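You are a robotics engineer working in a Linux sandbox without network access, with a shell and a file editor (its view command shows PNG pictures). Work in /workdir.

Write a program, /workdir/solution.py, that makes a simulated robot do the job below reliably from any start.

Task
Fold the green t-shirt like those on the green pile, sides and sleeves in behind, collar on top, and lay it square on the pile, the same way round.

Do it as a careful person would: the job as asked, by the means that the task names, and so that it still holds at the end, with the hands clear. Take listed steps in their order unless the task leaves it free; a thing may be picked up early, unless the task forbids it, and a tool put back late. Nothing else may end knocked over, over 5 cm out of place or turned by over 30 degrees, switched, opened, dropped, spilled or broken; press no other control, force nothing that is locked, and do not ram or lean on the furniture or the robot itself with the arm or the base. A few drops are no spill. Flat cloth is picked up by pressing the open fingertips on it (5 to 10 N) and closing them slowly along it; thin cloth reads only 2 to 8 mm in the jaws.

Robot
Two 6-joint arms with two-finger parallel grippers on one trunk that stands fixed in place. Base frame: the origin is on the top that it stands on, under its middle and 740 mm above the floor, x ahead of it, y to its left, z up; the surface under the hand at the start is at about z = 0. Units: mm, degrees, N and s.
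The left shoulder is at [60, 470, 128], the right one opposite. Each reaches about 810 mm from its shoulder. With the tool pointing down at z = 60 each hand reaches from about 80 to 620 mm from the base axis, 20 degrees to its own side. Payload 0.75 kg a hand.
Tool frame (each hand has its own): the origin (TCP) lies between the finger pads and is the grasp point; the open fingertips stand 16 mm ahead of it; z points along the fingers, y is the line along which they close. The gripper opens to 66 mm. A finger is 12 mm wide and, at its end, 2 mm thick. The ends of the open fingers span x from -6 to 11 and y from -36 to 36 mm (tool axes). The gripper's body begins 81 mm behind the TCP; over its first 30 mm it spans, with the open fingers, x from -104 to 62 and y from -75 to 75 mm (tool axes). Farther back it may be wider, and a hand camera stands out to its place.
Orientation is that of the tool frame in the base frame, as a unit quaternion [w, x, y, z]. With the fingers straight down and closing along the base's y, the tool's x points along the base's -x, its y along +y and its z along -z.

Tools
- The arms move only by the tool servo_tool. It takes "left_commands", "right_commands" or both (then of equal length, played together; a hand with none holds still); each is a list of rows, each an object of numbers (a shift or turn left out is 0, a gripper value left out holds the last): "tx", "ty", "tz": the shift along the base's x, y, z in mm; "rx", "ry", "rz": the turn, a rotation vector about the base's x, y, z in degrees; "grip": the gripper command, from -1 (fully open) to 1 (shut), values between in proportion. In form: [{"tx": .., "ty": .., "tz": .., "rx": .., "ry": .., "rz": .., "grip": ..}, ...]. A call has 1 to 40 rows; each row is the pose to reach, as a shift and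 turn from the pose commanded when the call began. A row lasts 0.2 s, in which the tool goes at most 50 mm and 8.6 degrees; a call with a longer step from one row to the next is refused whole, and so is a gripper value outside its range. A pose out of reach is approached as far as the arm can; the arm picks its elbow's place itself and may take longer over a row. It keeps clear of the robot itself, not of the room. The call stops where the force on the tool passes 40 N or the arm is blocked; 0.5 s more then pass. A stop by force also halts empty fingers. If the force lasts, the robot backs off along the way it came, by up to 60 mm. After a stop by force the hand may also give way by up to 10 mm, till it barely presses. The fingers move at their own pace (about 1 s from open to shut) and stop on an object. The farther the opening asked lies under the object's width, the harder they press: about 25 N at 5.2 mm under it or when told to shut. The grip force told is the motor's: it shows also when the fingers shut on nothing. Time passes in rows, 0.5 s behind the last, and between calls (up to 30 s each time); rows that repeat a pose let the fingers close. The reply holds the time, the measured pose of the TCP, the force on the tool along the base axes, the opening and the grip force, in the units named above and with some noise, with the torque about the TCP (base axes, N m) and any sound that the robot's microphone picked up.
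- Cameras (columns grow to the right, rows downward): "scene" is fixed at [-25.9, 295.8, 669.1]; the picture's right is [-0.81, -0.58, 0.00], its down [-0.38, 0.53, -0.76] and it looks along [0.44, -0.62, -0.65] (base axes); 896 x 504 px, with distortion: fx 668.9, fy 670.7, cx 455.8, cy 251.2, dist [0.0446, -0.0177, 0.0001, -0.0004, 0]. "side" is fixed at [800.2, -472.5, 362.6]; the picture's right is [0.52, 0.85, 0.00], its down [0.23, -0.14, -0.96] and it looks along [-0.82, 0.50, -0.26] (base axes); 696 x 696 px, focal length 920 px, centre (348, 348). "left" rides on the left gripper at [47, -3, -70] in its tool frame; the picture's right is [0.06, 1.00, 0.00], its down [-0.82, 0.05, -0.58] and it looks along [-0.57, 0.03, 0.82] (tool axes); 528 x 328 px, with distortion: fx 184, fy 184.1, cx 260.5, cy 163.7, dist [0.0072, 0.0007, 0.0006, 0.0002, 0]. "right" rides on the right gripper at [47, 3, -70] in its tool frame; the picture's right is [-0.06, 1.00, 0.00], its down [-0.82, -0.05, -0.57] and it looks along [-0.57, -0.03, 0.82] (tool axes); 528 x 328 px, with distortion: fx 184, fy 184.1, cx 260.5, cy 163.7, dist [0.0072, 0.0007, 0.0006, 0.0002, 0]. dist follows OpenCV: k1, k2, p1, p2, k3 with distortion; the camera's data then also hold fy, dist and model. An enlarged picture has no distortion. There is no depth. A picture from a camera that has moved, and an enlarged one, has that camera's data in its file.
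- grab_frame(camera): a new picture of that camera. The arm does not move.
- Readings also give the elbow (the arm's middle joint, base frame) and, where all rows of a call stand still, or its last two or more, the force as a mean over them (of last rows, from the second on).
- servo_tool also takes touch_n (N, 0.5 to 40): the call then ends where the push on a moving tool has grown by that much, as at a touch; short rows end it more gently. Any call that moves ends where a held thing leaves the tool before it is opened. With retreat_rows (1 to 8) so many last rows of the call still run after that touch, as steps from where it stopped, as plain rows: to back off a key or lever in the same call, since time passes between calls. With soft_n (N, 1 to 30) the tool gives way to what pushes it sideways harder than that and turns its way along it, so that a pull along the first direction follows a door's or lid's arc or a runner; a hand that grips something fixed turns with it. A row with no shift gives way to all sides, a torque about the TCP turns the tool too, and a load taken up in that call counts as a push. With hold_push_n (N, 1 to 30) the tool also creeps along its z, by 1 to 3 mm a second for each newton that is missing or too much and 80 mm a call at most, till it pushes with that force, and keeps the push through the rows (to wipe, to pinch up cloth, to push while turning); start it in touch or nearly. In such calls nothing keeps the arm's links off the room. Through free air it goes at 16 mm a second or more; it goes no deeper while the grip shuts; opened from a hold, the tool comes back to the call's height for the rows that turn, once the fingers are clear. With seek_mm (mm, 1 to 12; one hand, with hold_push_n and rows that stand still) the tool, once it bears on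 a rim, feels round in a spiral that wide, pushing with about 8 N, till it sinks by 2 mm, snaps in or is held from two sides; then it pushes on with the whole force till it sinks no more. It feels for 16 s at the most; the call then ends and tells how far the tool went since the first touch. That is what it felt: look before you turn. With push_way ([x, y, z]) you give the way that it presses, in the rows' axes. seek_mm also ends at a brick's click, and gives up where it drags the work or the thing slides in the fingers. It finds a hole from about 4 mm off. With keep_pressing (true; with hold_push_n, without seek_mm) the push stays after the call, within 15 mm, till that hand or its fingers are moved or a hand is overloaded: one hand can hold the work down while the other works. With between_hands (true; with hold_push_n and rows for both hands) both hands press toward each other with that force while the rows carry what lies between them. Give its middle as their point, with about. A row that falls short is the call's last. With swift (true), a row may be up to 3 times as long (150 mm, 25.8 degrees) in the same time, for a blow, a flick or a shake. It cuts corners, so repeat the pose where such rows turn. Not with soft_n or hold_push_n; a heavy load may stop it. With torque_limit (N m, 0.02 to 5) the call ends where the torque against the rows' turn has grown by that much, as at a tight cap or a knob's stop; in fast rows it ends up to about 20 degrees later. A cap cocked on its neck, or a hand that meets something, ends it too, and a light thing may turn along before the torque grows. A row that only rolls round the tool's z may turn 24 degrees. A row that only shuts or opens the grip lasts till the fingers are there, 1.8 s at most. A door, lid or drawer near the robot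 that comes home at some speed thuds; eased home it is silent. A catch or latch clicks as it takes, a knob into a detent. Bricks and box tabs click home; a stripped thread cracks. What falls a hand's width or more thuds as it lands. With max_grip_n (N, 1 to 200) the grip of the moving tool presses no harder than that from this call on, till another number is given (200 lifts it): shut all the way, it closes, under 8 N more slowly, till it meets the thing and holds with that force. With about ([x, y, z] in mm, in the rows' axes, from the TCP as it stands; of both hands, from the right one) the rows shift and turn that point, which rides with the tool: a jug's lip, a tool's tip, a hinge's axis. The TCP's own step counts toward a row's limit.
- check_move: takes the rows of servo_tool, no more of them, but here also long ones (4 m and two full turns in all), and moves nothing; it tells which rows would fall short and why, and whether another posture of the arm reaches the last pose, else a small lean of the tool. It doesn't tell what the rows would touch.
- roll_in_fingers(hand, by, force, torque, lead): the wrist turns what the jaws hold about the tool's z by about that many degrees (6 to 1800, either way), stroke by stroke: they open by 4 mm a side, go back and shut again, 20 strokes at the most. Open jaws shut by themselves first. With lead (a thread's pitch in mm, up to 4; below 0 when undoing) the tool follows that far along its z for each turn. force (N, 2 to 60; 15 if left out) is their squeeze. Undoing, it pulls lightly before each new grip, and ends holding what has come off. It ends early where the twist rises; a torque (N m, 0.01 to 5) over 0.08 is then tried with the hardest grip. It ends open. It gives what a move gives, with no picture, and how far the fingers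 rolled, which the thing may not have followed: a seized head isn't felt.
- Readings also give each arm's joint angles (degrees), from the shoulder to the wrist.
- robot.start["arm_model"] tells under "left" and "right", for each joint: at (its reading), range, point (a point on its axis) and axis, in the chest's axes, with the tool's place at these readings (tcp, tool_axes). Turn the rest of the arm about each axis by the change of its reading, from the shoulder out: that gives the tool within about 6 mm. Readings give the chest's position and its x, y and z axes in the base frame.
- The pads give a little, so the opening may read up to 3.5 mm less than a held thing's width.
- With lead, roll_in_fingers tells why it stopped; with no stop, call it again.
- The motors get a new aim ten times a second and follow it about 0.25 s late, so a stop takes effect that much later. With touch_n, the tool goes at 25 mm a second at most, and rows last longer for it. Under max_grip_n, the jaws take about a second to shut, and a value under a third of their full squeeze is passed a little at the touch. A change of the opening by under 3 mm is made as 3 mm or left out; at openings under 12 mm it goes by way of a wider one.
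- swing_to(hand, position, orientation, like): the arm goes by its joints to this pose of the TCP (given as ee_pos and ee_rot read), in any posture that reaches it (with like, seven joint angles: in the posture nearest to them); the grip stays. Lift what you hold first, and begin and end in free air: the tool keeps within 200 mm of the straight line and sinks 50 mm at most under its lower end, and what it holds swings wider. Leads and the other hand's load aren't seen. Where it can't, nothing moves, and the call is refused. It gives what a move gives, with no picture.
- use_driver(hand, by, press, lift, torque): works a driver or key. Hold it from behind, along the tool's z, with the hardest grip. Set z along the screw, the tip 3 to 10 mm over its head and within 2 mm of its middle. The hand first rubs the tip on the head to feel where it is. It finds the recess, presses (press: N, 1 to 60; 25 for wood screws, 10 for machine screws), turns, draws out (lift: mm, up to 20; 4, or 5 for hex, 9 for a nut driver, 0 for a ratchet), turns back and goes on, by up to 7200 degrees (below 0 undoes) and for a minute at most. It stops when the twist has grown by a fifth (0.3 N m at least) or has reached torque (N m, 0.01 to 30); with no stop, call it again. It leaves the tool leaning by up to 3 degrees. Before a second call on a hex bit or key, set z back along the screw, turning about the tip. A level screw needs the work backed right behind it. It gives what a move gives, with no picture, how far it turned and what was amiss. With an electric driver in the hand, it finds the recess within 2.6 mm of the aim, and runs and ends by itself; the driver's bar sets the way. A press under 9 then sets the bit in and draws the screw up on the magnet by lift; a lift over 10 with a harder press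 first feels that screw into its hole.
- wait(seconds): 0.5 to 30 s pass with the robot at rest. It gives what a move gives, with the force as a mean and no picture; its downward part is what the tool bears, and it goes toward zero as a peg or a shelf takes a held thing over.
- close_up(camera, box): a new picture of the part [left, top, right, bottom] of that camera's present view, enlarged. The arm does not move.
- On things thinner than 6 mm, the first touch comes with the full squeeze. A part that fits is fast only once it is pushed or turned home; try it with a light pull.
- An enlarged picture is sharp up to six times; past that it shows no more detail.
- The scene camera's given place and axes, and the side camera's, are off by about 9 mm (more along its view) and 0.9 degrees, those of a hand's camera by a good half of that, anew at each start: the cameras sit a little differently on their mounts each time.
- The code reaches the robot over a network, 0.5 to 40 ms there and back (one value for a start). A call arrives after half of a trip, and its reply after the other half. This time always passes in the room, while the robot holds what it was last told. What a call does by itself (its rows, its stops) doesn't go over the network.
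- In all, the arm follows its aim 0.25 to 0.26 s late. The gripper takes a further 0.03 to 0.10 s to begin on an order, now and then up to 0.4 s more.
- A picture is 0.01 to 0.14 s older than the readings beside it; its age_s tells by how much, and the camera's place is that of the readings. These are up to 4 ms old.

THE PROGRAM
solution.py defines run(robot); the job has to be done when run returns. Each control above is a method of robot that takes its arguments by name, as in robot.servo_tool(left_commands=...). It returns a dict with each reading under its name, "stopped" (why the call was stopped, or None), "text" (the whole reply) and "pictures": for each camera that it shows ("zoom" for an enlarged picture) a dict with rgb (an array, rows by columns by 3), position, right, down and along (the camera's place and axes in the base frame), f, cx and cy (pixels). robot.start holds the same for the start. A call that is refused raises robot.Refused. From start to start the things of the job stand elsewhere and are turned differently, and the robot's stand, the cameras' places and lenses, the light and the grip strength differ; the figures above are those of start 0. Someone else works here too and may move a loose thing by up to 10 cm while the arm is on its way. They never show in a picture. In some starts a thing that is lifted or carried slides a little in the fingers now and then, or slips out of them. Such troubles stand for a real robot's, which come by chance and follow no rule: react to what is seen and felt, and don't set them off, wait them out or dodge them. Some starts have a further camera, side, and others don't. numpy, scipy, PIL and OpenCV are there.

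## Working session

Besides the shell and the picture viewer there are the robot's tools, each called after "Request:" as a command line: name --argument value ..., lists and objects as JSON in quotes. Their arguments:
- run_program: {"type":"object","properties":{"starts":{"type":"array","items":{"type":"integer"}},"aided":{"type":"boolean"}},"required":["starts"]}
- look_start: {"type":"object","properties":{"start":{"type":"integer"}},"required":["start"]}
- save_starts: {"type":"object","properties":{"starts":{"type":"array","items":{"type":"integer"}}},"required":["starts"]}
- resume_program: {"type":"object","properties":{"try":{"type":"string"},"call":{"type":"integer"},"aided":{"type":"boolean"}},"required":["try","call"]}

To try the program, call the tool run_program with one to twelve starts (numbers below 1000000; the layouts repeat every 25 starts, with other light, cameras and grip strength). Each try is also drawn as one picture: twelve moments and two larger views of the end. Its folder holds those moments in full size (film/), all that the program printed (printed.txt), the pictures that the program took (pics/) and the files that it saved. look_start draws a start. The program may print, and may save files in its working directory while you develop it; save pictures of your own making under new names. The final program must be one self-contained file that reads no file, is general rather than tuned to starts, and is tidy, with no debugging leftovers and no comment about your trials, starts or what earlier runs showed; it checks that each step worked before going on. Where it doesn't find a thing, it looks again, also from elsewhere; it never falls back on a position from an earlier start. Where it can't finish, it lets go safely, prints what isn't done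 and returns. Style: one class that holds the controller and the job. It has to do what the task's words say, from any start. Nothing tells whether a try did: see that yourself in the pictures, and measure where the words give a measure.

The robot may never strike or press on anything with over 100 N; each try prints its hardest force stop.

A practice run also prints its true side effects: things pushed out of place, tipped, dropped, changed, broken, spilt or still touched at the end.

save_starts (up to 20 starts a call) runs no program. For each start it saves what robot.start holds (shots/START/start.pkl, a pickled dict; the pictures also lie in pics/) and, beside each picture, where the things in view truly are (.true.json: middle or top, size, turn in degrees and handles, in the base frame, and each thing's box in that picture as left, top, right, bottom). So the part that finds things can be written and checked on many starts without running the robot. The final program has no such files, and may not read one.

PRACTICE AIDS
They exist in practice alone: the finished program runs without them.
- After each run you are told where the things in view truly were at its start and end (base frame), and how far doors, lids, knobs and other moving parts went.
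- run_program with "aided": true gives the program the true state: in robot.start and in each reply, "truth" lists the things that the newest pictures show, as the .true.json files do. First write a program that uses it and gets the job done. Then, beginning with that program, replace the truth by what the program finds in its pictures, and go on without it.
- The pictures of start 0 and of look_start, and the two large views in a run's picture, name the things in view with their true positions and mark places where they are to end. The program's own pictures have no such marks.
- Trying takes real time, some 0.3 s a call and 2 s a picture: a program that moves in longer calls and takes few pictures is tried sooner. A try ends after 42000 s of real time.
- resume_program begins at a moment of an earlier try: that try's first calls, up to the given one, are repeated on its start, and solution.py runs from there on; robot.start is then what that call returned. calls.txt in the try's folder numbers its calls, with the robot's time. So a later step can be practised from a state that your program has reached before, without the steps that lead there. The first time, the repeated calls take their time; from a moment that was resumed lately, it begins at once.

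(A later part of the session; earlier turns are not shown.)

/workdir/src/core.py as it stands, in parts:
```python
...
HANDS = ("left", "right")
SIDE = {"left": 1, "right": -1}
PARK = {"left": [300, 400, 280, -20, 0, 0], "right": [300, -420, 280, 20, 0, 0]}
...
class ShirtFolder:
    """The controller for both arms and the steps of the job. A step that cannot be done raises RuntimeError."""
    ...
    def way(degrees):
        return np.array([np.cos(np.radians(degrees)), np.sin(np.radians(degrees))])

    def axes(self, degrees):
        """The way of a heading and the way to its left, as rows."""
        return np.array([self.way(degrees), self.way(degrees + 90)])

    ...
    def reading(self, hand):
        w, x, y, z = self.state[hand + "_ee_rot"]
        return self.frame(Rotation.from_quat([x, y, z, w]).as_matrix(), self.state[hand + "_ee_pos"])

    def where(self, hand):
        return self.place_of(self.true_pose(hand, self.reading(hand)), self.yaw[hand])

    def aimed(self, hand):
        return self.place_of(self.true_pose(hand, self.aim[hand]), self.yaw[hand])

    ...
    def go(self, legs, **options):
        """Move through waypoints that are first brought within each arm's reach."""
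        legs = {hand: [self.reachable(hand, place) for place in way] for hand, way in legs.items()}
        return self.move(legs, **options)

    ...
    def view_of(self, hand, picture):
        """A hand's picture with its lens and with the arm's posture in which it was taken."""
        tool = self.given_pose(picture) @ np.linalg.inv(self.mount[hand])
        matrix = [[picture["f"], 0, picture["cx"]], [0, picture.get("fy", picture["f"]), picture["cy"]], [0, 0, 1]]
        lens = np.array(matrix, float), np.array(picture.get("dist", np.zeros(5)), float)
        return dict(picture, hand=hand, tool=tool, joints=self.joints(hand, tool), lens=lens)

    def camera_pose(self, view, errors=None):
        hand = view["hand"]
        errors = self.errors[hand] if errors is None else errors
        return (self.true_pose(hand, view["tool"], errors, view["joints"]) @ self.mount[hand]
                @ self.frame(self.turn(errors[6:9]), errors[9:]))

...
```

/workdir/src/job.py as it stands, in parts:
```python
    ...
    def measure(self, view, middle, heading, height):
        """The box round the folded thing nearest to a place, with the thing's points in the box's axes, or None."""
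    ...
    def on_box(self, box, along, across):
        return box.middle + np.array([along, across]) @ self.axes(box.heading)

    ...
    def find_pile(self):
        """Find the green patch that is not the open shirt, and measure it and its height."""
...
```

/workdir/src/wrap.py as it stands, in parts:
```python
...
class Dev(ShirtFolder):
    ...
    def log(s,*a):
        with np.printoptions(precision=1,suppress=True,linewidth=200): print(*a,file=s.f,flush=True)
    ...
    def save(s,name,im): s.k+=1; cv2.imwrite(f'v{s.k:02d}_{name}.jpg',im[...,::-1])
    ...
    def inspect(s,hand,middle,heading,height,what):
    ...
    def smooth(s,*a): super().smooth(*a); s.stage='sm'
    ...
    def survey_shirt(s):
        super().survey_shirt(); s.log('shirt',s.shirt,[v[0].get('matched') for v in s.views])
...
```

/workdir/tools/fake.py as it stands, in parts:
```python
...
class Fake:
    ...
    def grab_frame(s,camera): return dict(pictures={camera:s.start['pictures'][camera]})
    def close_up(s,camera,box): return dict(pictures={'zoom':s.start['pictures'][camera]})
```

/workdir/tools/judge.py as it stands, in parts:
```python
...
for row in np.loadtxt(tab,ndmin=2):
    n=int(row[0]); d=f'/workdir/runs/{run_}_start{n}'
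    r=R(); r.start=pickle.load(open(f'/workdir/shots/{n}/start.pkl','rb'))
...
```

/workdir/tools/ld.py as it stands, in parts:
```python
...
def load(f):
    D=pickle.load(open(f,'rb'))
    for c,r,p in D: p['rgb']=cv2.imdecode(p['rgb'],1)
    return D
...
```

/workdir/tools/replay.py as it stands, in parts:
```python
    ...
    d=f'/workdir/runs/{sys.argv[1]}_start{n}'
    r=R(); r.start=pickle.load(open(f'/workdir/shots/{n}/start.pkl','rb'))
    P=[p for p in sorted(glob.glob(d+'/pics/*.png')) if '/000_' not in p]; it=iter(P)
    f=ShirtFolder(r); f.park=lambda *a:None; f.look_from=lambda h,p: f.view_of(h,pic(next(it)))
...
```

View /workdir/view/m.jpg

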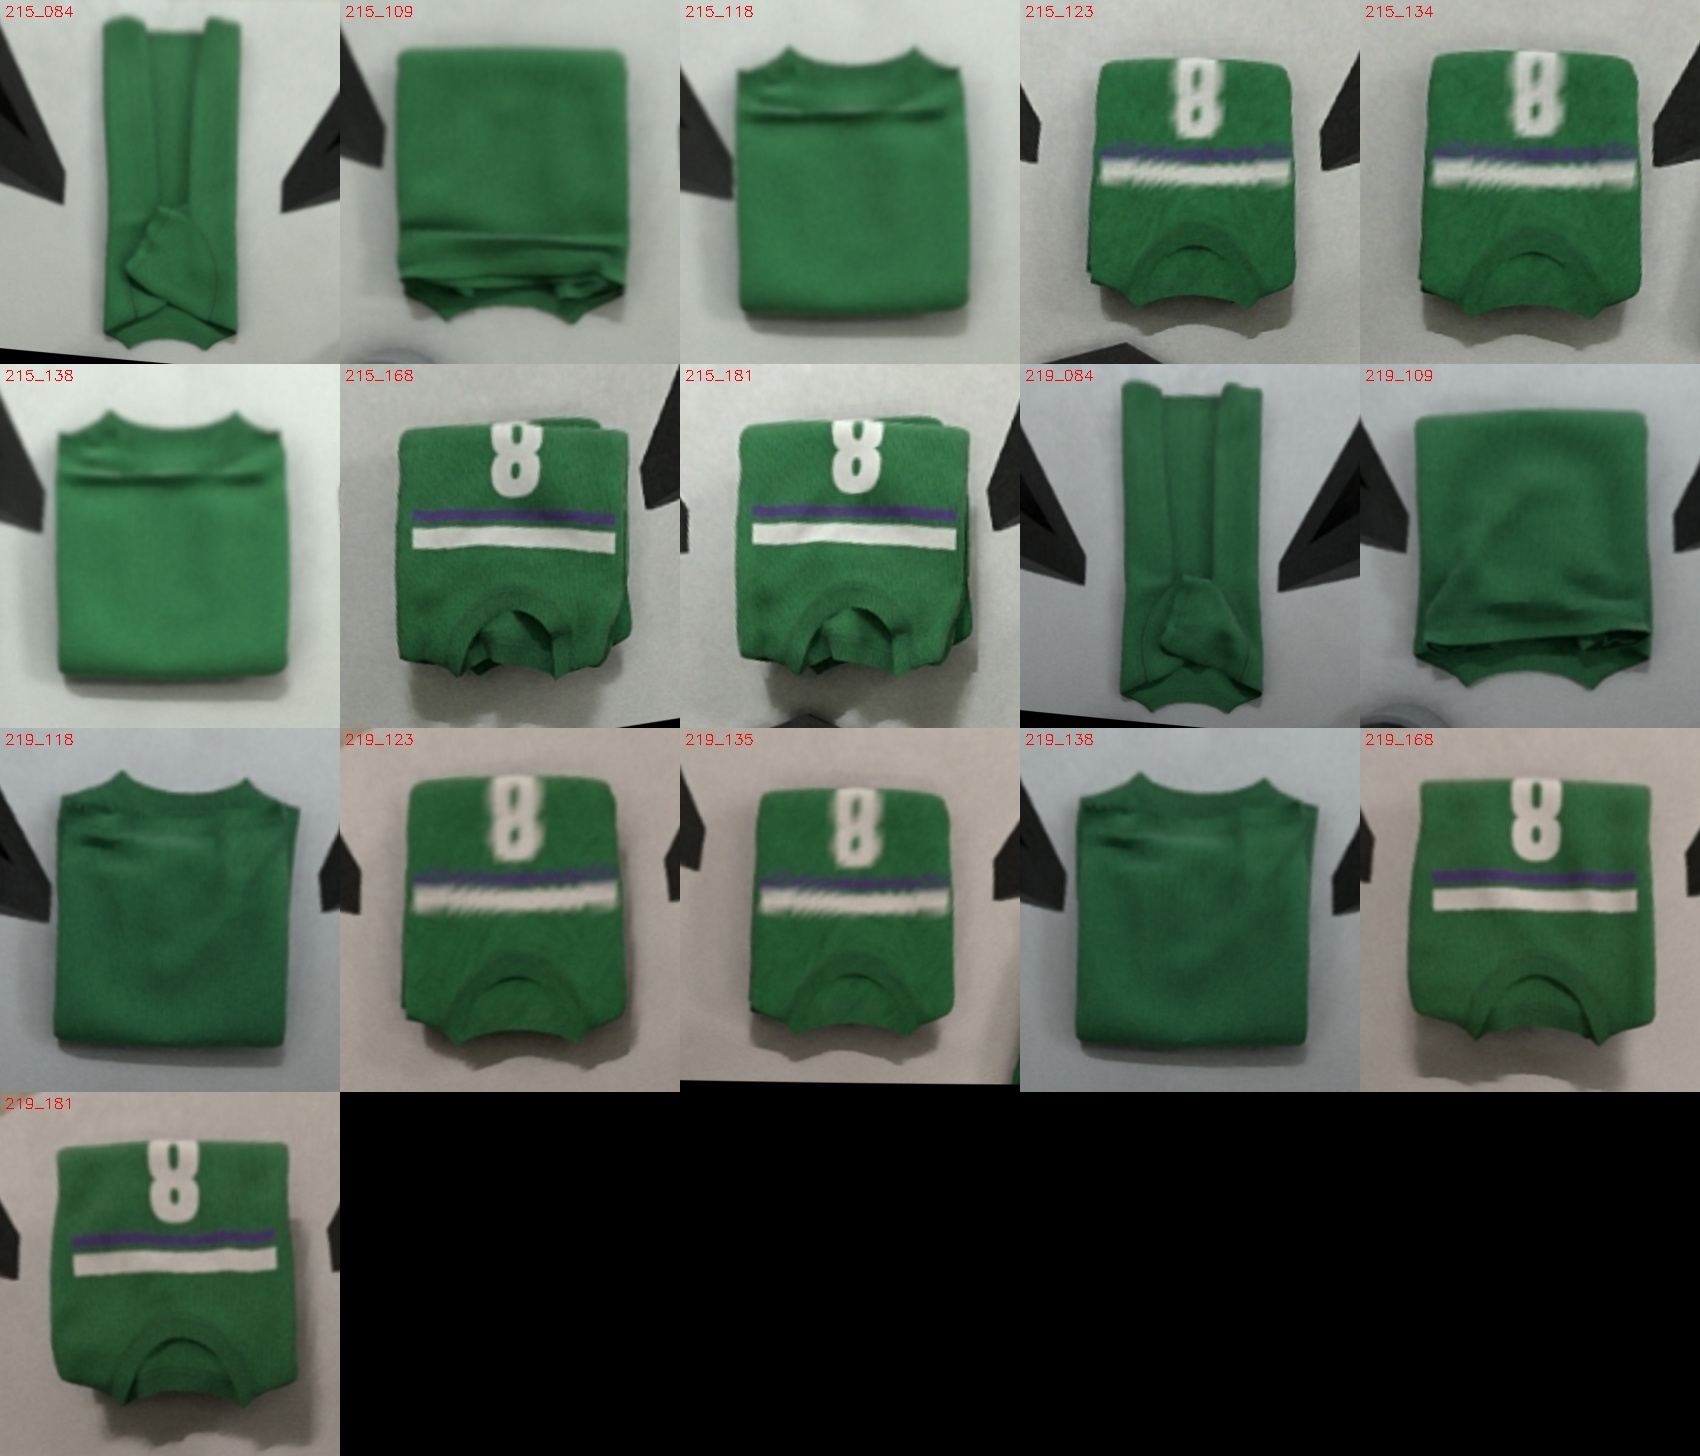

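View /workdir/view/m2.jpg

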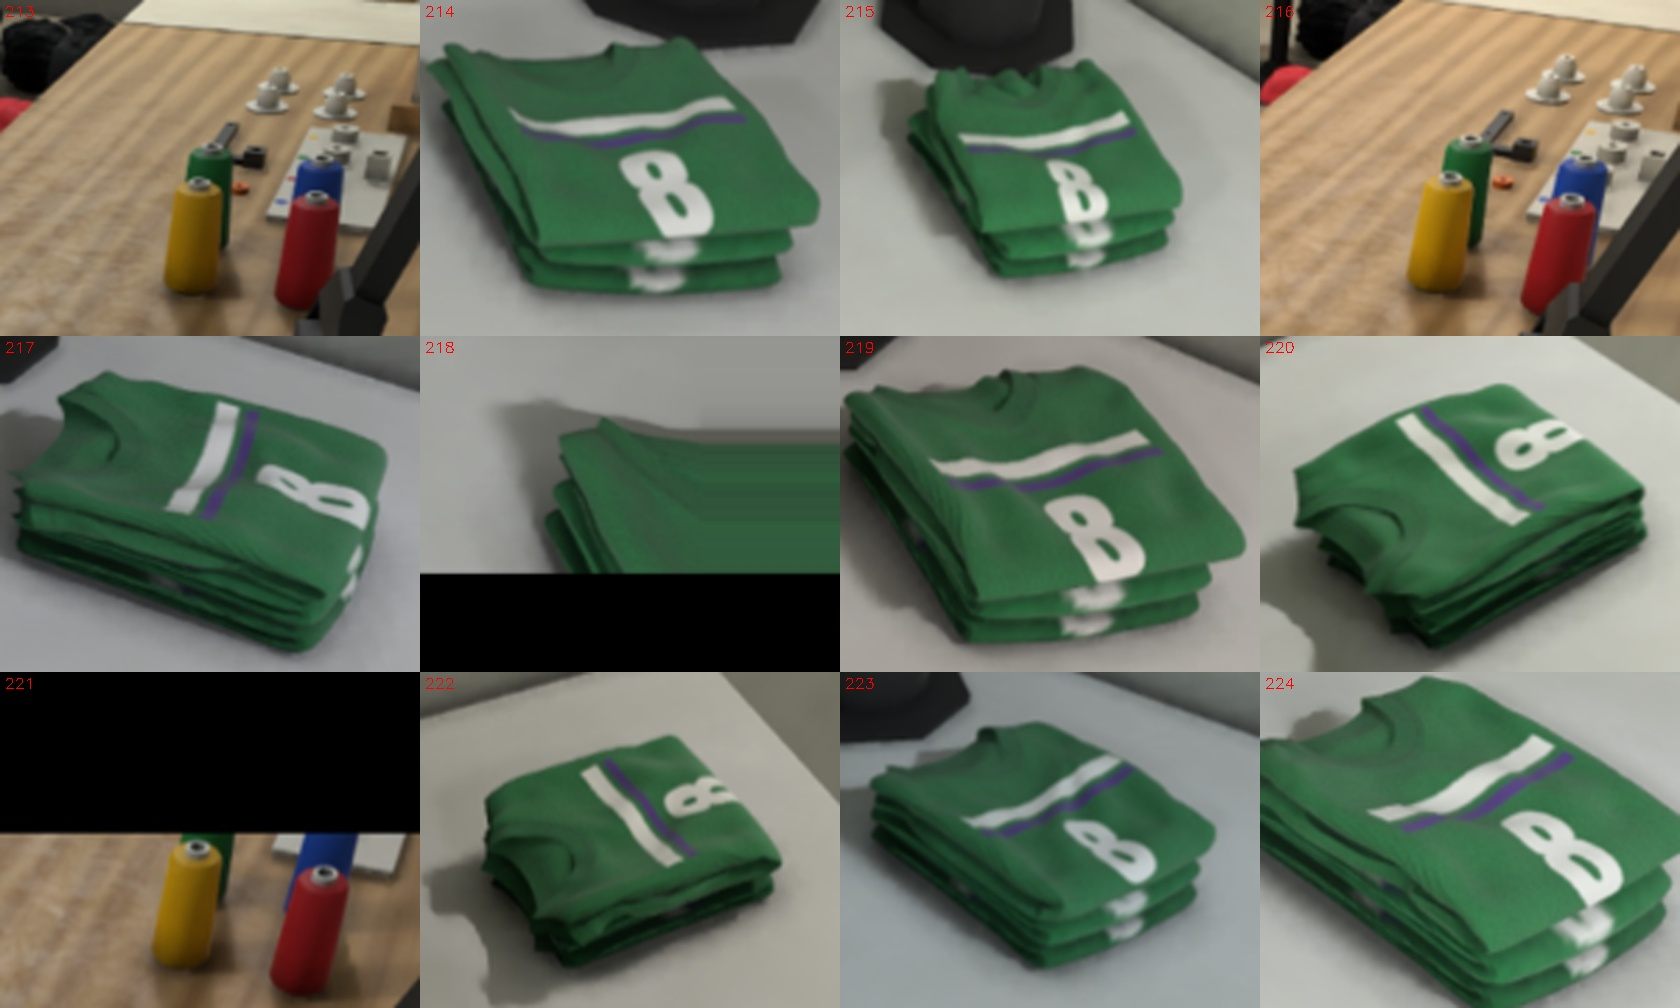

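```bash
cd /workdir && cat tools/build.sh tools/final.sh && ls exp | tail -8 && cat exp/$(ls exp | grep '\.py$' | tail -1) | head -80; sed -n 1,330p src/core.py
```

```text
cd /workdir; cat src/core.py src/job.py src/wrap.py exp/snap.py exp/$1.py > solution.py; cat src/core.py src/job.py > /tmp/s.py; printf '\n\ndef run(robot):\n    ShirtFolder(robot).work()\n' >> /tmp/s.py
for p in "247 269 -5" "296 381 -17" "400 289 6" "317 309 25"; do python3 tools/dry2.py $p | tail -2; done
cd /workdir; cat src/core.py src/job.py > /tmp/s.py; printf '\n\ndef run(robot):\n    ShirtFolder(robot).work()\n' >> /tmp/s.py; cp /tmp/s.py solution.py
for p in "247 269 -5" "296 381 -17" "400 289 6" "317 309 25"; do python3 tools/dry2.py $p | tail -2; done
awk 'length>120{print FILENAME": "FNR": "length}' solution.py; wc -l solution.py
e4.py
e5.py
e6.py
e7.py
e8.py
e9.py
lib.py
snap.py
class V(Dev):
    def snap(s,name):
        r=s.robot.grab_frame(camera='scene'); s.truth=r.get('truth',[]); s.save(f'{name}_scene',r['pictures']['scene']['rgb'])
        if name in('on','sm1'): s.shot(name,'side')
        S=[t for t in s.truth if t['name']=='green t-shirt']
        if s.piles(): s.P=s.piles()[0]
        if S:
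            t=S[0]; p=s.P; f=lambda q:np.round(np.c_[(np.array(q,ndmin=2)[:,:2]-p['centre'][:2])@s.axes(p['yaw']-90).T,np.array(q,ndmin=2)[:,2]])
            g=lambda q:' '.join(f'{a:.0f},{b:.0f},{c:.0f}' for a,b,c in f(q))
            s.log('  SNAP',name,'| corners',g(t['corners']),'| own',g(t['own_corners']),'| mid',g(t['centre']),'| neck',g(t['neck']),'| top',t['top_z'],'| pile',p['centre'][:2],p['yaw']-90,'| hands',g([s.where(h)[:3] for h in HANDS]))
    def lay_on(s,pile):
        s.P=s.piles()[0]; s.laying=True; super().lay_on(pile); s.laying=False; s.snap('on'); s.n=0
    laying=False
    def carry(s,steps,speed):
        if s.laying and len(steps)==5:
            ok=super().carry(steps,speed); s.snap('laid'); return ok
        ok=super().carry(steps,speed)
        if s.laying and len(steps)==4: s.snap('hang')
        return ok
    def smooth(s,*a):
        super().smooth(*a); s.n+=1; s.snap(f'sm{s.n}')
"""Fold the green t-shirt like those on the green pile and lay it on the pile.

The shirt lies face down with its neck toward the robot. Its sides are swung in by the cuffs and its hem is carried up
to the shoulders. It is then turned round, taken in both hands and laid over onto the pile, collar up. All is measured
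with the hand cameras. Units are mm and degrees in the base frame; a heading is an angle about z from the x axis.
"""
from types import SimpleNamespace

import cv2
import numpy as np
from scipy.ndimage import map_coordinates
from scipy.spatial.transform import Rotation

HANDS = ("left", "right")
SIDE = {"left": 1, "right": -1}
PARK = {"left": [300, 400, 280, -20, 0, 0], "right": [300, -420, 280, 20, 0, 0]}
UP = np.array([0.0, 0.0, 1.0])
ALONG, ACROSS = 0, 1
TIP = 16.0            # fingertips ahead of the TCP
OPENING = 66.0
STEP = 2.0            # mesh of the grids on which pictures are measured
CLOTH_Z = 2.5         # height at which the border of flat cloth is seen
WRIST_BEND = 116.0    # the wrist bends no farther than this
ELBOW_ROOM = 65.0     # an elbow swings no farther out than this beyond its shoulder, clear of a wall

EASE = 8.0                                  # extra width between the side folds, for the cloth in their bends
CUFF_DROP = {"left": 28.0, "right": 36.0}   # a cuff is let go this high, clear of the layers under it
HEM_SHORT = 28.0                            # the hem is laid this far short of the neck's tips
HOLD_BACK = 48.0                            # the folded shirt is held this far behind the neck's tips
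BITE = 35.0                                 # and this far in from its sides
TAUT = 8.0, 15.0                            # each hand draws it outward this far to carry it and to lay it down
RELEASE = 22.0                              # it is let go this high over the pile
STROKE = 16.0                               # and smoothed at this height over the pile
SAG = {"left": 0.0, "right": 8.0}           # the right arm is stretched out there and sinks as it moves
WORK_SPOT = np.array([258.0, -135.0])       # both hands can take the folded shirt here
PILE_SPOT = 145.0, 5.0                      # y and heading at which both hands reach over the pile

# Half the outline of a t-shirt, (along from its middle toward the hem, across), as a first guess for the fit:
# neck line, shoulder, the cuff's two ends, armpit, hem corner.
TEE = np.array([[-209, 0], [-212, 25], [-218, 42], [-226, 52], [-212, 70], [-187, 135], [-157, 195],
                [-115, 263], [-21, 204], [-38, 166], [226, 166]], float)
CUFF_TOP, CUFF_LOW, HEM = 7, 8, 10

# Expected size of an arm's errors: six joint zeros, then the turn and shift of its camera on the mount.
ARM_SPREAD = np.r_[np.radians([1.5, 1.5, 1.5, 2.5, 2.0, 2.5]), np.radians([0.5] * 3), [3.0] * 3]


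class ShirtFolder:
    """The controller for both arms and the steps of the job. A step that cannot be done raises RuntimeError."""

    def __init__(self, robot):
        self.robot = robot
        self.state = robot.start
        self.links, self.mount, self.errors = {}, {}, {}    # each arm's model, its camera's mount, their errors
        self.aim, self.yaw = {}, {}                         # the pose and yaw that each hand was last sent to
        self.taken = {}                                     # for each hand that holds cloth, where it took it
        self.shirt = self.packet = self.narrowest = None    # the open shirt, the folded one, its narrower half's width
        self.pile = self.top = None                         # the pile's box and its height
        for hand in HANDS:
            model = robot.start["arm_model"][hand]
            points = np.array(model["point"] + [model["tcp"]], float) + robot.start["chest position"]
            shoulder, elbow, wrist, tcp = points[[1, 3, 5, 7]]
            self.links[hand] = shoulder, *np.linalg.norm([elbow - shoulder, wrist - elbow, tcp - wrist], axis=1)
            self.aim[hand] = self.reading(hand)
            self.mount[hand] = np.linalg.inv(self.aim[hand]) @ self.given_pose(robot.start["pictures"][hand])
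            self.errors[hand] = np.zeros(12)
            self.yaw[hand] = 0.0

    # ------------------------------------------------------------------ geometry

    @staticmethod
    def frame(rotation, position):
        pose = np.eye(4)
        pose[:3, :3], pose[:3, 3] = rotation, position
        return pose

    @staticmethod
    def turn(vector):
        return cv2.Rodrigues(np.asarray(vector, float))[0]

    @staticmethod
    def way(degrees):
        return np.array([np.cos(np.radians(degrees)), np.sin(np.radians(degrees))])

    def axes(self, degrees):
        """The way of a heading and the way to its left, as rows."""
        return np.array([self.way(degrees), self.way(degrees + 90)])

    @staticmethod
    def heading(vector):
        return np.degrees(np.arctan2(vector[1], vector[0]))

    def pose_of(self, place):
        """The tool's pose at a place: (x, y, z of the fingertips, yaw, lean of the tips toward x, toward y)."""
        rotation = (self.turn(np.radians([place[5], -place[4], 0])) @ self.turn(UP * np.radians(place[3]))
                    @ np.diag([-1.0, 1.0, -1.0]))
        return self.frame(rotation, place[:3] - TIP * rotation[:, 2])

    def place_of(self, pose, near_yaw):
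        fingers = pose[:3, 2]
        lean = fingers[:2] / max(np.hypot(*fingers[:2]), 1e-9) * np.degrees(np.arccos(np.clip(-fingers[2], -1, 1)))
        yaw = self.heading(self.turn(np.radians([-lean[1], lean[0], 0])) @ -pose[:3, 0])
        return np.r_[pose[:3, 3] + TIP * fingers, near_yaw + (yaw - near_yaw + 180) % 360 - 180, lean]

    def joints(self, hand, pose):
        """The six joint axes, and a point on each, with the tool at this pose."""
        shoulder, upper, fore, tool = self.links[hand]
        wrist = pose[:3, 3] - tool * pose[:3, 2]
        span = np.linalg.norm(wrist - shoulder)
        out = (wrist - shoulder) / span
        pitch = np.array([-out[1], out[0], 0]) / np.hypot(*out[:2])
        along = (upper ** 2 - fore ** 2 + span ** 2) / (2 * span)
        elbow = shoulder + out * along + np.cross(out, pitch) * np.sqrt(max(upper ** 2 - along ** 2, 0))
        forearm = (wrist - elbow) / np.linalg.norm(wrist - elbow)
        bend = np.cross(forearm, pose[:3, 2])
        axes = UP, pitch, pitch, forearm, bend / np.linalg.norm(bend), pose[:3, 2]
        return axes, (shoulder, shoulder, elbow, wrist, wrist, wrist)

    def true_pose(self, hand, pose, errors=None, joints=None):
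        """Where the tool is when the motors read this pose."""
        errors = self.errors[hand] if errors is None else errors
        change = np.eye(4)
        for axis, point, angle in zip(*(joints or self.joints(hand, pose)), errors):
            rotation = self.turn(axis * angle)
            change = change @ self.frame(rotation, point - rotation @ point)
        return change @ pose

    def motor_pose(self, hand, place):
        """What the motors must read for the fingertips to be at this place."""
        wanted = pose = self.pose_of(place)
        for _ in range(3):
            pose = pose @ np.linalg.inv(self.true_pose(hand, pose)) @ wanted
        return pose

    def reading(self, hand):
        w, x, y, z = self.state[hand + "_ee_rot"]
        return self.frame(Rotation.from_quat([x, y, z, w]).as_matrix(), self.state[hand + "_ee_pos"])

    def where(self, hand):
        return self.place_of(self.true_pose(hand, self.reading(hand)), self.yaw[hand])

    def aimed(self, hand):
        return self.place_of(self.true_pose(hand, self.aim[hand]), self.yaw[hand])

    def reachable(self, hand, place, margin=7):
        """The place, with the fingers leaning as far as it takes to keep arm, wrist and elbow within their room."""
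        place, (shoulder, upper, fore, _) = np.array(place, float), self.links[hand]
        outward = (place[:2] - shoulder[:2]) / np.linalg.norm(place[:2] - shoulder[:2])
        for _ in range(60):
            axes, points = self.joints(hand, self.motor_pose(hand, place))
            stretched = np.linalg.norm(points[3] - shoulder) > upper + fore - margin
            if stretched or axes[3] @ axes[5] < np.cos(np.radians(WRIST_BEND)):
                place[4:] += outward
            elif SIDE[hand] * (points[2] - shoulder)[1] > ELBOW_ROOM:
                place[4:] -= outward
            else:
                break
        return place

    # ------------------------------------------------------------------ motion

    def rows_through(self, starts, legs, speed):
        """Places row by row for hands that go through their waypoints in step."""
        rows = {hand: [] for hand in legs}
        last = dict(starts)
        for index in range(max(map(len, legs.values()))):
            goals = {hand: np.asarray(way[min(index, len(way) - 1)], float) for hand, way in legs.items()}
            steps = [goals[hand] - last[hand] for hand in legs]
            count = max(1, *(int(np.ceil(max(np.linalg.norm(s[:3]) / speed, np.linalg.norm(s[3:]) / 7.8)))
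                             for s in steps))
            for hand, step in zip(legs, steps):
                rows[hand] += [last[hand] + step * (k + 1) / count for k in range(count)]
            last = goals
        return rows

    def play(self, rows, grips=None, **options):
        """Send rows of places and tell whether all were reached. Grips are openings; the last one holds."""
        for first in range(0, len(next(iter(rows.values()))), 40):
            commands = {}
            for hand, places in rows.items():
                base, commands[hand + "_commands"] = self.aim[hand], []
                for index, place in enumerate(places[first:first + 40], first):
                    pose = self.motor_pose(hand, place)
                    twist = Rotation.from_matrix(pose[:3, :3] @ base[:3, :3].T).as_rotvec(degrees=True)
                    row = dict(zip(("tx", "ty", "tz", "rx", "ry", "rz"),
                                   map(float, (*(pose[:3, 3] - base[:3, 3]), *twist))))
                    if grips and hand in grips:
                        opening = np.take(grips[hand], index, mode="clip")
                        row["grip"] = float(np.clip(1 - 2 * opening / OPENING, -1, 1))
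                    commands[hand + "_commands"].append(row)
                self.aim[hand], self.yaw[hand] = pose, place[3]
            self.state = self.robot.servo_tool(**commands, **options)
            if self.state["stopped"] or "out of reach" in self.state["text"]:
                for hand in rows:
                    self.aim[hand] = self.reading(hand)
                return False
        return True

    def move(self, legs, speed=44.0, grips=None, free=True, **options):
        """Go through waypoints. A free hand starts from where it is, which takes out what it lagged behind."""
        if free:
            self.aim.update({hand: self.reading(hand) for hand in legs})
        return self.play(self.rows_through({hand: self.aimed(hand) for hand in legs}, legs, speed), grips, **options)

    def go(self, legs, **options):
        """Move through waypoints that are first brought within each arm's reach."""
        legs = {hand: [self.reachable(hand, place) for place in way] for hand, way in legs.items()}
        return self.move(legs, **options)

    def drag(self, hand, stretches, force, speed):
        """Press the fingertips down and slide them through stretches of places, at whatever height they bear."""
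        press = dict(hold_push_n=force, push_way=[0, 0, -1])
        self.play({hand: [self.aimed(hand)] * 5}, **press)
        for places in stretches:
            level = self.where(hand)[2]
            if not self.go({hand: [np.r_[place[:2], level, place[3:]] for place in places]}, speed=speed, **press):
                break

    def rise(self, hands, height):
        self.go({hand: [self.where(hand) + np.r_[height * UP, 0, 0, 0]] for hand in hands})

    def park(self, *hands):
        self.go({hand: [PARK[hand]] for hand in hands}, grips=dict.fromkeys(hands, OPENING))

    # ------------------------------------------------------------------ pictures

    def given_pose(self, picture):
        left, _, right = np.linalg.svd(np.array([picture["right"], picture["down"], picture["along"]], float).T)
        return self.frame(left @ right, picture["position"])

    def look(self, hand):
        picture = self.robot.grab_frame(camera=hand)["pictures"][hand]
        return self.view_of(hand, picture)

    def look_from(self, hand, place):
        self.go({hand: [place]}, grips={hand: OPENING})
        self.state = self.robot.wait(seconds=0.5)
        return self.look(hand)

    def view_of(self, hand, picture):
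        """A hand's picture with its lens and with the arm's posture in which it was taken."""
        tool = self.given_pose(picture) @ np.linalg.inv(self.mount[hand])
        matrix = [[picture["f"], 0, picture["cx"]], [0, picture.get("fy", picture["f"]), picture["cy"]], [0, 0, 1]]
        lens = np.array(matrix, float), np.array(picture.get("dist", np.zeros(5)), float)
        return dict(picture, hand=hand, tool=tool, joints=self.joints(hand, tool), lens=lens)

    def camera_pose(self, view, errors=None):
        hand = view["hand"]
        errors = self.errors[hand] if errors is None else errors
        return (self.true_pose(hand, view["tool"], errors, view["joints"]) @ self.mount[hand]
                @ self.frame(self.turn(errors[6:9]), errors[9:]))

    @staticmethod
    def rays(view, pixels):
        flat = cv2.undistortPoints(np.asarray(pixels, float).reshape(-1, 1, 2), *view["lens"]).reshape(-1, 2)
        return np.c_[flat, np.ones(len(flat))]

    @staticmethod
    def on_level(camera, rays, height):
        ways = rays @ camera[:3, :3].T
        return camera[:2, 3] + ways[:, :2] * ((height - camera[2, 3]) / np.minimum(ways[:, 2], -0.02))[:, None]

    def pixels_of(self, view, points):
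        camera = self.camera_pose(view)
        local = (points - camera[:3, 3]) @ camera[:3, :3]
        x, y = (local[..., k] / np.maximum(local[..., 2], 1.0) for k in (0, 1))
        matrix, (k1, k2, p1, p2, _) = view["lens"]
        square = np.minimum(x * x + y * y, 5.0)
        scale = 1 + k1 * square + k2 * square ** 2
        x, y = (x * scale + 2 * p1 * x * y + p2 * (square + 2 * x * x),
                y * scale + 2 * p2 * x * y + p1 * (square + 2 * y * y))
        return np.float32(matrix[0, 0] * x + matrix[0, 2]), np.float32(matrix[1, 1] * y + matrix[1, 2])

    @staticmethod
    def is_green(rgb):
        smooth = cv2.GaussianBlur(rgb.astype(np.float32), (0, 0), 0.7)
        return (smooth[..., 1] - smooth[..., ::2].max(axis=2)) / (smooth[..., 1] + 12) > 0.16

    def border(self, view):
        """Rays to the border between green cloth and the light top, and to points a pixel farther along it."""
        green = self.is_green(view["rgb"]).astype(np.uint8)
        contours = [c[:, 0] for c in cv2.findContours(green, cv2.RETR_EXTERNAL, cv2.CHAIN_APPROX_NONE)[0]
                    if cv2.contourArea(c) > 200]
        if not contours:
            return np.zeros((0, 3)), np.zeros((0, 3))
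        points = np.vstack(contours)[::3]
        points = points[(points > 4).all(axis=1) & (points < np.array(green.shape[::-1]) - 5).all(axis=1)]
        slope = np.dstack(np.gradient(cv2.GaussianBlur(green.astype(np.float32), (0, 0), 1.5))[::-1])
        outward = -slope[points[:, 1], points[:, 0]]
        outward /= np.linalg.norm(outward, axis=1, keepdims=True) + 1e-9
        offsets = np.arange(-3, 4.01, 0.5)
        samples = points[:, None] + outward[:, None] * offsets[:, None]
        profile = map_coordinates(view["rgb"][..., ::2].sum(axis=2, dtype=float), samples.T[::-1], order=1).T
        dark, light = profile[:, :2].mean(axis=1), profile[:, -2:].mean(axis=1)
        share = np.clip((light[:, None] - profile) / (light - dark + 1e-6)[:, None], 0, 1)
        points = points + outward * (offsets[0] - 0.25 + 0.5 * share.sum(axis=1))[:, None]
        clear = (light > dark + 60) & (light > 140)
        if not clear.any():
            return np.zeros((0, 3)), np.zeros((0, 3))
        return self.rays(view, points[clear]), self.rays(view, (points + outward[:, ::-1] * [-1, 1])[clear])

    def plan_view(self, view, grid, height):
        """The picture redrawn on a grid of table points, and for each: 1 cloth, -1 bare, 0 hidden."""
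        columns, rows = self.pixels_of(view, np.dstack([grid, np.full(grid.shape[:2], height)]))
        light = cv2.erode(cv2.blur(view["rgb"], (3, 3)).min(axis=2), np.ones((2, 2))) > 62
        kind = np.where(self.is_green(view["rgb"]), 1.0, -1.0 * light).astype(np.float32)
        return [cv2.remap(layer, columns, rows, cv2.INTER_LINEAR) for layer in (view["rgb"], kind)]

    def grid(self, middle, heading, half_length, half_width, step):
        """Table points in rows along the heading and columns to its left."""
        along, across = np.meshgrid(np.arange(-half_length, half_length + 0.1, step),
                                    np.arange(-half_width, half_width + 0.1, step), indexing="ij")
        return middle + along[..., None] * self.way(heading) + across[..., None] * self.way(heading + 90)

    # ------------------------------------------------------------------ the open shirt and the arms' errors

    def outline(self, shirt):
        """A shirt is (x, y, heading from neck to hem, its half outline); this gives its corners, anticlockwise."""
        half = shirt[3:].reshape(-1, 2)
        whole = np.vstack([half[:0:-1], half * [1, -1]])
        return shirt[:2] + whole @ self.axes(shirt[2])

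    def match_shirt(self, view):
        """The rough place of the open shirt in one picture, or None."""
        step, reach = 6.0, 372.0
        grid = self.grid(np.array([300.0, 0.0]), 0, 600, 840, step)
        kind = self.plan_view(view, grid, CLOTH_Z)[1]
        best = 0.35, None
        for heading in range(-180, 180, 5):
            corners = np.int32((self.outline(np.r_[0, 0, heading, TEE.ravel()])[:, ::-1] + reach) / step + 0.5)
```

```bash
cd /workdir && cat src/wrap.py; echo ------; cat exp/snap.py; echo ------; ls -t exp | head -8; echo; cat exp/$(ls -t exp | head -1); echo -----; grep -n "def let_go" -A28 src/job.py | sed -n 1,32p; ls runs | grep -E '^02[45]'; ls tools
```

```text
import time, pickle, traceback
KEYS=[[349.7, 44.3, 202.4, 337.1, -355.2, 282.4], [287.6, -1.8, 202.2, 315.2, -275.2, 276.9], [287.0, 4.0, 202.8, 380.7, -318.0, 260.4], [350.3, 35.0, 202.0, 339.0, -306.9, 238.0], [286.9, 14.3, 203.2, 370.0, -401.0, 259.8], [287.0, 2.2, 202.9, 380.8, -380.4, 274.3], [350.4, 28.9, 202.4, 346.1, -355.7, 312.7], [287.1, 6.7, 202.7, 353.1, -309.9, 266.0], [286.8, -3.4, 202.6, 425.6, -399.9, 232.8], [349.1, 48.6, 202.5, 332.4, -253.4, 273.7], [287.7, -1.4, 202.6, 334.8, -330.4, 242.3], [347.8, 53.7, 202.5, 307.2, -284.1, 323.8], [287.2, -8.3, 202.3, 311.7, -341.6, 252.4], [287.0, -6.9, 202.1, 316.4, -330.4, 268.6], [350.2, 32.2, 202.4, 324.4, -264.7, 261.8], [349.9, 39.8, 202.7, 306.4, -285.2, 321.6], [348.6, 45.4, 202.4, 383.7, -422.2, 277.4], [346.9, 57.8, 202.8, 358.3, -397.4, 227.0], [286.7, -1.8, 201.9, 352.3, -291.8, 255.1], [351.3, 23.4, 202.6, 273.7, -225.4, 306.4], [347.6, 54.5, 202.7, 314.1, -276.2, 326.8], [348.3, 48.8, 202.8, 340.9, -353.2, 238.6], [287.3, 0.4, 202.2, 395.4, -436.1, 227.2], [350.6, 25.0, 202.3, 425.0, -426.7, 236.0], [287.1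, 15.7, 202.8, 311.0, -280.0, 303.4]]
def start_no(robot):
    import os,re
    m=re.search(r'start_?(\d+)',os.getcwd()); print('cwd',os.getcwd())
    if m: return int(m.group(1))
    k=[*robot.start['left_ee_pos'],*robot.start['right_ee_pos']]
    return int(np.argmin(np.linalg.norm(np.array(KEYS)-k,axis=1)))
class Dev(ShirtFolder):
    def __init__(s,robot):
        super().__init__(robot); s.t0=time.time(); s.f=open('log.txt','w'); s.k=0; s.aided='truth' in robot.start; s.views=[]
    def log(s,*a):
        with np.printoptions(precision=1,suppress=True,linewidth=200): print(*a,file=s.f,flush=True)
    def play(s,rows,grips=None,**o):
        ok=super().play(rows,grips,**o); L=s.state
        for h in rows:
            s.log(f"t={L['clock']:.1f} n={len(rows[h])}",h[0],'want',np.array(rows[h][-1]),'err',s.where(h)-rows[h][-1],'F',L[h+'_force'],'w',L[h+'_width'],L[h+'_finger_force'],'j',np.round(L[h+'_joint angles'][4:]).astype(int),(L['stopped'] or '')[:90])
        ex=[l for l in L['text'].split('\n') if not l.startswith(('clock','left_','right_','chest','stops so far','left joints','right joints'))]
        if ex: s.log('   TEXT',' | '.join(ex)[:300])
        return ok
    def look(s,hand):
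        r=s.robot.grab_frame(camera=hand); s.truth=r.get('truth',[]); s.view=s.view_of(hand,r['pictures'][hand])
        s.views.append((s.view,{h:e.copy() for h,e in s.errors.items()},s.truth)); return s.view
    def save(s,name,im): s.k+=1; cv2.imwrite(f'v{s.k:02d}_{name}.jpg',im[...,::-1])
    def zoom(s,name,h,box=(180,50,348,190)): s.save(name+'_zoom',s.robot.close_up(camera=h,box=list(box))['pictures']['zoom']['rgb'])
    def shot(s,name,*cams):
        for c in cams:
            if c in s.robot.start['pictures']: r=s.robot.grab_frame(camera=c); s.save(f'{name}_{c}',r['pictures'][c]['rgb']); s.truth=r.get('truth',[])
    def piles(s): return sorted([t for t in s.truth if t['name'].startswith('folded')],key=lambda t:-t['centre'][2])
    def tell(s,name):
        for t in s.truth:
            if t['name']=='green t-shirt':
                s.log('  TRUTH',name,t['own_corners'],t['neck'],t['top_z'])
                if name in('on','sm','pat','end') and s.piles():
                    p=s.piles()[0]; f=lambda q:np.round((np.array(q)[...,:2]-p['centre'][:2])@s.axes(p['yaw']-90).T)
                    s.log('  REL',name,' '.join(f'{a:.0f},{b:.0f}' for a,b in f(t['corners'])),'mid',f(t['centre']),'neck',f(t['neck']),t['neck'][2],'top',t['top_z'],'low',f(s.piles()[-1]['centre']))
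        if name in('pile','end'): s.log('  PILE',name,[(t['centre'][:2],t['yaw']-90) for t in s.piles()])
    def plan(s,name,mid,heading,z,hl,hw,ref=None):
        im=s.plan_view(s.view,s.grid(np.array(mid,float),heading+180,hl,hw,1.),z)[0].copy()
        if ref: cv2.rectangle(im,(int(hw-ref[1]/2),int(hl-ref[0]/2)),(int(hw+ref[1]/2),int(hl+ref[0]/2)),(255,80,0),1)
        s.save(name+'_top',im)
    stage=None
    def inspect(s,hand,middle,heading,height,what):
        b=super().inspect(hand,middle,heading,height,what)
        name=s.stage if what!='pile' or height>(s.top or 99) else 'pile'
        s.log('BOX',name,b.middle,round(b.heading,1),'L',round(b.length,1),'W',round(b.width,1),'fill',round(len(b.points)*4/b.length/b.width,3),'collar',round(s.collar_lead(b),1),'top',s.top)
        P=s.piles() if what=='pile' else []
        m,a=(P[0]['centre'][:2],P[0]['yaw']-90) if P else (b.middle,b.heading)
        s.plan(name,m,a,height,150,140,(229,189)); s.tell(name)
        if name in('sm','pat'): s.shot(name,'side')
        return b
    def overlook(s,hand):
        v=super().overlook(hand); name=s.stage
        s.log('OVER',name,s.shirt[:3],v['matched']); s.tell(name)
        if name in('L','R'): s.plan(name,s.shirt[:2],s.shirt[2],7,260,290 if name=='L' else 150)
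        s.stage='again'
        return v
    def swing_over(s,hand,*a):
        s.log('SWING',hand,np.array(a)); super().swing_over(hand,*a); s.stage=hand[0].upper()
    def carry_hem(s,b,least):
        s.log('STRIP',b.middle,round(b.heading,1),'L',round(b.length,1),'W',np.array([np.ptp(s.extent(b,1,a,a+8)) for a in range(-185,200,64)]))
        s.stage='H'; return super().carry_hem(b,least)
    def turn_round(s): s.stage='S'; super().turn_round(); s.stage='S2'
    def top_of(s,b): t=super().top_of(b); s.log('TOP',t); return t
    def smooth(s,*a): super().smooth(*a); s.stage='sm'
    def push_pile(s,*a):
        if s.stage in('sm','pat'): s.stage='end'
        return super().push_pile(*a)
    def survey_shirt(s):
        super().survey_shirt(); s.log('shirt',s.shirt,[v[0].get('matched') for v in s.views])
    def trial(s):
        try: s.work()
        except Exception: s.log(traceback.format_exc()); print(traceback.format_exc()[-300:])
        pickle.dump(s.views,open('views.pkl','wb'))
------
class V(Dev):
    def snap(s,name):
        r=s.robot.grab_frame(camera='scene'); s.truth=r.get('truth',[]); s.save(f'{name}_scene',r['pictures']['scene']['rgb'])
        if name in('on','sm1'): s.shot(name,'side')
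        S=[t for t in s.truth if t['name']=='green t-shirt']
        if s.piles(): s.P=s.piles()[0]
        if S:
            t=S[0]; p=s.P; f=lambda q:np.round(np.c_[(np.array(q,ndmin=2)[:,:2]-p['centre'][:2])@s.axes(p['yaw']-90).T,np.array(q,ndmin=2)[:,2]])
            g=lambda q:' '.join(f'{a:.0f},{b:.0f},{c:.0f}' for a,b,c in f(q))
            s.log('  SNAP',name,'| corners',g(t['corners']),'| own',g(t['own_corners']),'| mid',g(t['centre']),'| neck',g(t['neck']),'| top',t['top_z'],'| pile',p['centre'][:2],p['yaw']-90,'| hands',g([s.where(h)[:3] for h in HANDS]))
    def lay_on(s,pile):
        s.P=s.piles()[0]; s.laying=True; super().lay_on(pile); s.laying=False; s.snap('on'); s.n=0
    laying=False
    def carry(s,steps,speed):
        if s.laying and len(steps)==5:
            ok=super().carry(steps,speed); s.snap('laid'); return ok
        ok=super().carry(steps,speed)
        if s.laying and len(steps)==4: s.snap('hang')
        return ok
    def smooth(s,*a):
        super().smooth(*a); s.n+=1; s.snap(f'sm{s.n}')
------
e20.py
e19.py
e18.py
e17.py
snap.py
e16.py
e15.py
e14.py

class W(V):
    hem=False
    def carry_hem(s,b,least): s.hem=True; return super().carry_hem(b,least)
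    def shut(s,*a):
        r=super().shut(*a)
        if s.hem: s.shot('pinch','left','right','side'); s.tell('pinch')
        return r
    def let_go(s,shift):
        if s.hem: s.shot('end','left','right','side'); s.tell('held')
        super().let_go(shift)
        if s.hem: s.shot('off','left','right','side'); s.tell('off')
    def turn_round(s): raise RuntimeError('stop')
def run(robot):
    W(robot).trial()
-----
215:    def let_go(self, shift):
216-        """Open on the spot and draw the fingers off along the way that the held edge has to fall."""
217-        ends, self.taken = {hand: self.aimed(hand) for hand in self.taken}, {}
218-        self.play({hand: [end] * 3 + [self.reachable(hand, end + np.r_[shift * share, 0, 0, 0], 2)
219-                                      for share in (0.3, 0.6, 1)] for hand, end in ends.items()},
220-                  dict.fromkeys(ends, 36))
221-        self.go({hand: [end + np.r_[shift + 50 * UP, 0, 0, 0]] for hand, end in ends.items()})
222-
223-    def put_back(self):
224-        """Bring what the hands still hold back to where they took it, and let go."""
225-        self.go({hand: self.arc(self.aimed(hand), place + np.r_[8 * UP, 0, 0, 0], 0.4, 4)
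226-                 for hand, place in self.taken.items()}, speed=30, free=False)
227-        self.let_go(25 * UP)
228-
229-    @staticmethod
230-    def arc(start, end, rise, count):
231-        """Places along an arc whose height is this share of half its span."""
232-        shares = np.arange(1, count + 1) / count
233-        places = start + (end - start) * (0.3 * (1 - np.cos(np.pi * shares)) + 0.4 * shares)[:, None]
234-        places[:, 2] += rise * np.linalg.norm((end - start)[:2]) / 2 * np.sin(np.pi * shares)
235-        return places
236-
237-    # ------------------------------------------------------------------ the folds
238-
239-    def fold_side(self, hand):
240-        """Swing the cuff across the back, which takes the whole side over; then fold in what still lies outside."""
241-        side, line = SIDE[hand], (self.pile.width + EASE) / 2
242-        half = self.shirt[3:].reshape(-1, 2)
243-        cuff = half[CUFF_TOP] + 0.43 * (half[CUFF_LOW] - half[CUFF_TOP]) - [0, 20]
025_start203
025_start205
an.py
build.sh
calib1.py
calib2.py
calib3.py
calib4.py
calib5.py
cl.py
crop.py
dry.py
dry2.py
f.sh
fake.py
final.sh
fits.pkl
fits4.pkl
hem.py
hx.py
ik.py
judge.py
ld.py
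limits.py
mont.py
overview.py
push.py
replay.py
ret.py
sidecrop.py
skew.py
sn.py
st.py
t1.py
t_cal.py
```

```bash
cd /workdir && cat > tools/state.py <<'E'
# usage: state.py RUN start... : prints a table of rebuilt controller states for resumed practice tries
import sys,glob,json,pickle,base64,numpy as np,cv2
exec(open('/workdir/src/final_023.py').read())
class R: pass
def pic(p):
    d=json.load(open(p[:-4]+'.json')); d['rgb']=cv2.imread(p)[...,::-1].copy(); return d
out={}
for arg in sys.argv[1:]:
    run_,n=arg.split(':'); n=int(n); d=f'/workdir/runs/{run_}_start{n}'
    r=R(); r.start=pickle.load(open(f'/workdir/shots/{n}/start.pkl','rb'))
    P=[p for p in sorted(glob.glob(d+'/pics/*.png')) if '/000_' not in p]; it=iter(P)
    f=ShirtFolder(r); f.park=lambda *a:None; f.look_from=lambda h,p: f.view_of(h,pic(next(it)))
    f.survey_shirt(); f.find_pile(); rest=list(it)
    high=[(p,f.view_of('left',pic(p))) for p in rest if 'left' in p]; high=[(p,v) for p,v in high if f.camera_pose(v)[2,3]>250]
    box=lambda v,z: f.measure(v,f.camera_pose(v)[:2,3]+[90,0],0,z)
    home,pile=box(high[-4][1],f.top-10),box(high[-3][1],f.top-10)
    pk=[f.view_of('right',pic(p)) for p in rest if 'right' in p]; pk=box([v for v in pk if f.camera_pose(v)[2,3]>250][-1],12)
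    lite=lambda b: dict(heading=float(b.heading),height=float(b.height),middle=b.middle.tolist(),length=float(b.length),width=float(b.width))
    out[n]=dict(links={h:[np.array(x).tolist() for x in f.links[h]] for h in HANDS},mount={h:f.mount[h].tolist() for h in HANDS},errors={h:f.errors[h].tolist() for h in HANDS},top=float(f.top),own=lite(f.pile),home=lite(home),pile=lite(pile),packet=lite(pk))
    print(n,[p[-13:] for p,_ in high[-4:]],lite(home),lite(pile),lite(pk),file=sys.stderr)
print('STATES=',repr(out))
E
python3 tools/state.py 026:215 023:203 > exp/states.py; cut -c1-60 runs/023_start203/calls.txt | sed -n 112,130p
cat > exp/res.py <<'E'
class Res(V):
    def __init__(s,robot,n):
        S=STATES[n]; s.robot=robot; s.state=robot.start; s.t0=time.time(); s.f=open('log.txt','w'); s.k=0; s.views=[]; s.truth=[]
        s.links={h:(np.array(S['links'][h][0]),*S['links'][h][1:]) for h in HANDS}
        s.mount={h:np.array(S['mount'][h]) for h in HANDS}; s.errors={h:np.array(S['errors'][h]) for h in HANDS}
        s.aim={h:s.reading(h) for h in HANDS}; s.yaw={'left':-150.,'right':150.}; s.taken={}
        B=lambda d: SimpleNamespace(**{k:np.array(v) if k=='middle' else v for k,v in d.items()})
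        s.pile,s.home,s.at,s.packet=B(S['own']),B(S['home']),B(S['pile']),B(S['packet']); s.top=S['top']; s.n=0
    def shot(s,name,*cams):
        for c in cams:
            try: r=s.robot.grab_frame(camera=c); s.save(f'{name}_{c}',r['pictures'][c]['rgb']); s.truth=r.get('truth',[])
            except Exception as e: pass
    def near(s,name,cam):
        r=s.robot.grab_frame(camera=cam); p=r['pictures'][cam]
        q=np.r_[s.on_box(s.at,-60,0),s.top+15]-p['position']; z=q@p['along']
        x,y=p['cx']+p['f']*(q@p['right'])/z,p['cy']+p['f']*(q@p['down'])/z; w=p['f']*170/z
        H,W=p['rgb'].shape[:2]; box=[int(max(0,x-w)),int(max(0,y-.8*w)),int(min(W,x+w)),int(min(H,y+.7*w))]
        s.save(f'{name}_{cam}',s.robot.close_up(camera=cam,box=box)['pictures']['zoom']['rgb'])
    def snap(s,name):
        for c in('scene','side'):
            try: s.near(name,c)
            except Exception as e: s.log('no',c,str(e)[:80])
        r=s.robot.grab_frame(camera='scene'); s.truth=r.get('truth',[])
        S=[t for t in s.truth if t['name']=='green t-shirt']; p=s.at
        if S:
            t=S[0]; f=lambda q:np.round(np.c_[(np.array(q,ndmin=2)[:,:2]-p.middle)@s.axes(p.heading).T,np.array(q,ndmin=2)[:,2]])
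            g=lambda q:' '.join(f'{a:.0f},{b:.0f},{c:.0f}' for a,b,c in f(q))
            s.log('  SNAP',name,'| corners',g(t['corners']),'| own',g(t['own_corners']),'| mid',g(t['centre']),'| neck',g(t['neck']),'| top',t['top_z'],'| hands',g([s.where(h)[:3] for h in HANDS]))
E
cat > exp/e21.py <<'E'
def run(robot):
    s=Res(robot,215); pile=s.at
    s.snap('laid'); s.shot('laid','left','right')
    path = (0, 0), (3, 4), (8, 8), (20, 12), (40, 16), (55, 34), (60, 70)
    left = s.way(pile.heading + 90)
    s.go({hand: [s.aimed(hand) + np.r_[side * out * left, up, 0, 0, 0] for out, up in path]
             for hand, side in SIDE.items()}, grips=dict.fromkeys(HANDS, [12, 24, 36]), free=False)
    s.snap('on')
    s.smooth(pile,-62,48,74); s.smooth(pile,82,55,55)
    s.go({"right": [[300, -150, 200, 90, 0, 10], PARK["right"]]})
    s.stage='sm'; s.inspect("left", pile.middle, pile.heading, s.top + 14, "pile")
E
cat > tools/rbuild.sh <<'E'
cd /workdir; cat src/core.py src/job.py src/wrap.py exp/snap.py exp/states.py exp/res.py exp/$1.py > solution.py; python3 -c "compile(open('solution.py').read(),'s','exec')"
E
bash tools/rbuild.sh e21
```

```text
112 169.6 s grab_frame
113 171.7 s servo_tool
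114 172.7 s wait
115 172.7 s grab_frame
116 172.8 s grab_frame
117 173.9 s servo_tool
118 174.8 s servo_tool
119 178.5 s servo_tool
120 179.7 s servo_tool
121 185.0 s servo_tool
122 188.5 s servo_tool
123 190.6 s servo_tool
124 193.2 s servo_tool
125 194.2 s servo_tool
126 195.7 s servo_tool
127 196.4 s servo_tool
128 197.7 s servo_tool
129 198.8 s servo_tool
130 200.4 s servo_tool215 ['/123_left.png', '/134_left.png', '/168_left.png', '/181_left.png'] {'heading': -16.0, 'height': 33.0, 'middle': [293.7469190744436, 324.10092709757464], 'length': 225.07631386812864, 'width': 178.84476419579113} {'heading': 8.5, 'height': 33.0, 'middle': [275.1353478648403, 143.59947290412555], 'length': 223.40506543229358, 'width': 178.02298017428956} {'heading': -4.5, 'height': 12.0, 'middle': [262.8780663189725, -132.20517586027364], 'length': 222.91577339546137, 'width': 190.09115066284167}
203 ['/120_left.png', '/132_left.png', '/165_left.png', '/178_left.png'] {'heading': 4.5, 'height': 31.0, 'middle': [352.0923204049843, 249.96861244418324], 'length': 219.647980469267, 'width': 175.5620434097541} {'heading': 8.0, 'height': 31.0, 'middle': [359.9437183992337, 145.47557272305102], 'length': 220.17822959716483, 'width': 175.18011972159854} {'heading': -10.5, 'height': 12.0, 'middle': [253.94618637172456, -116.96002087219172], 'length': 218.2897465202435, 'width': 178.8753186255597}
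```

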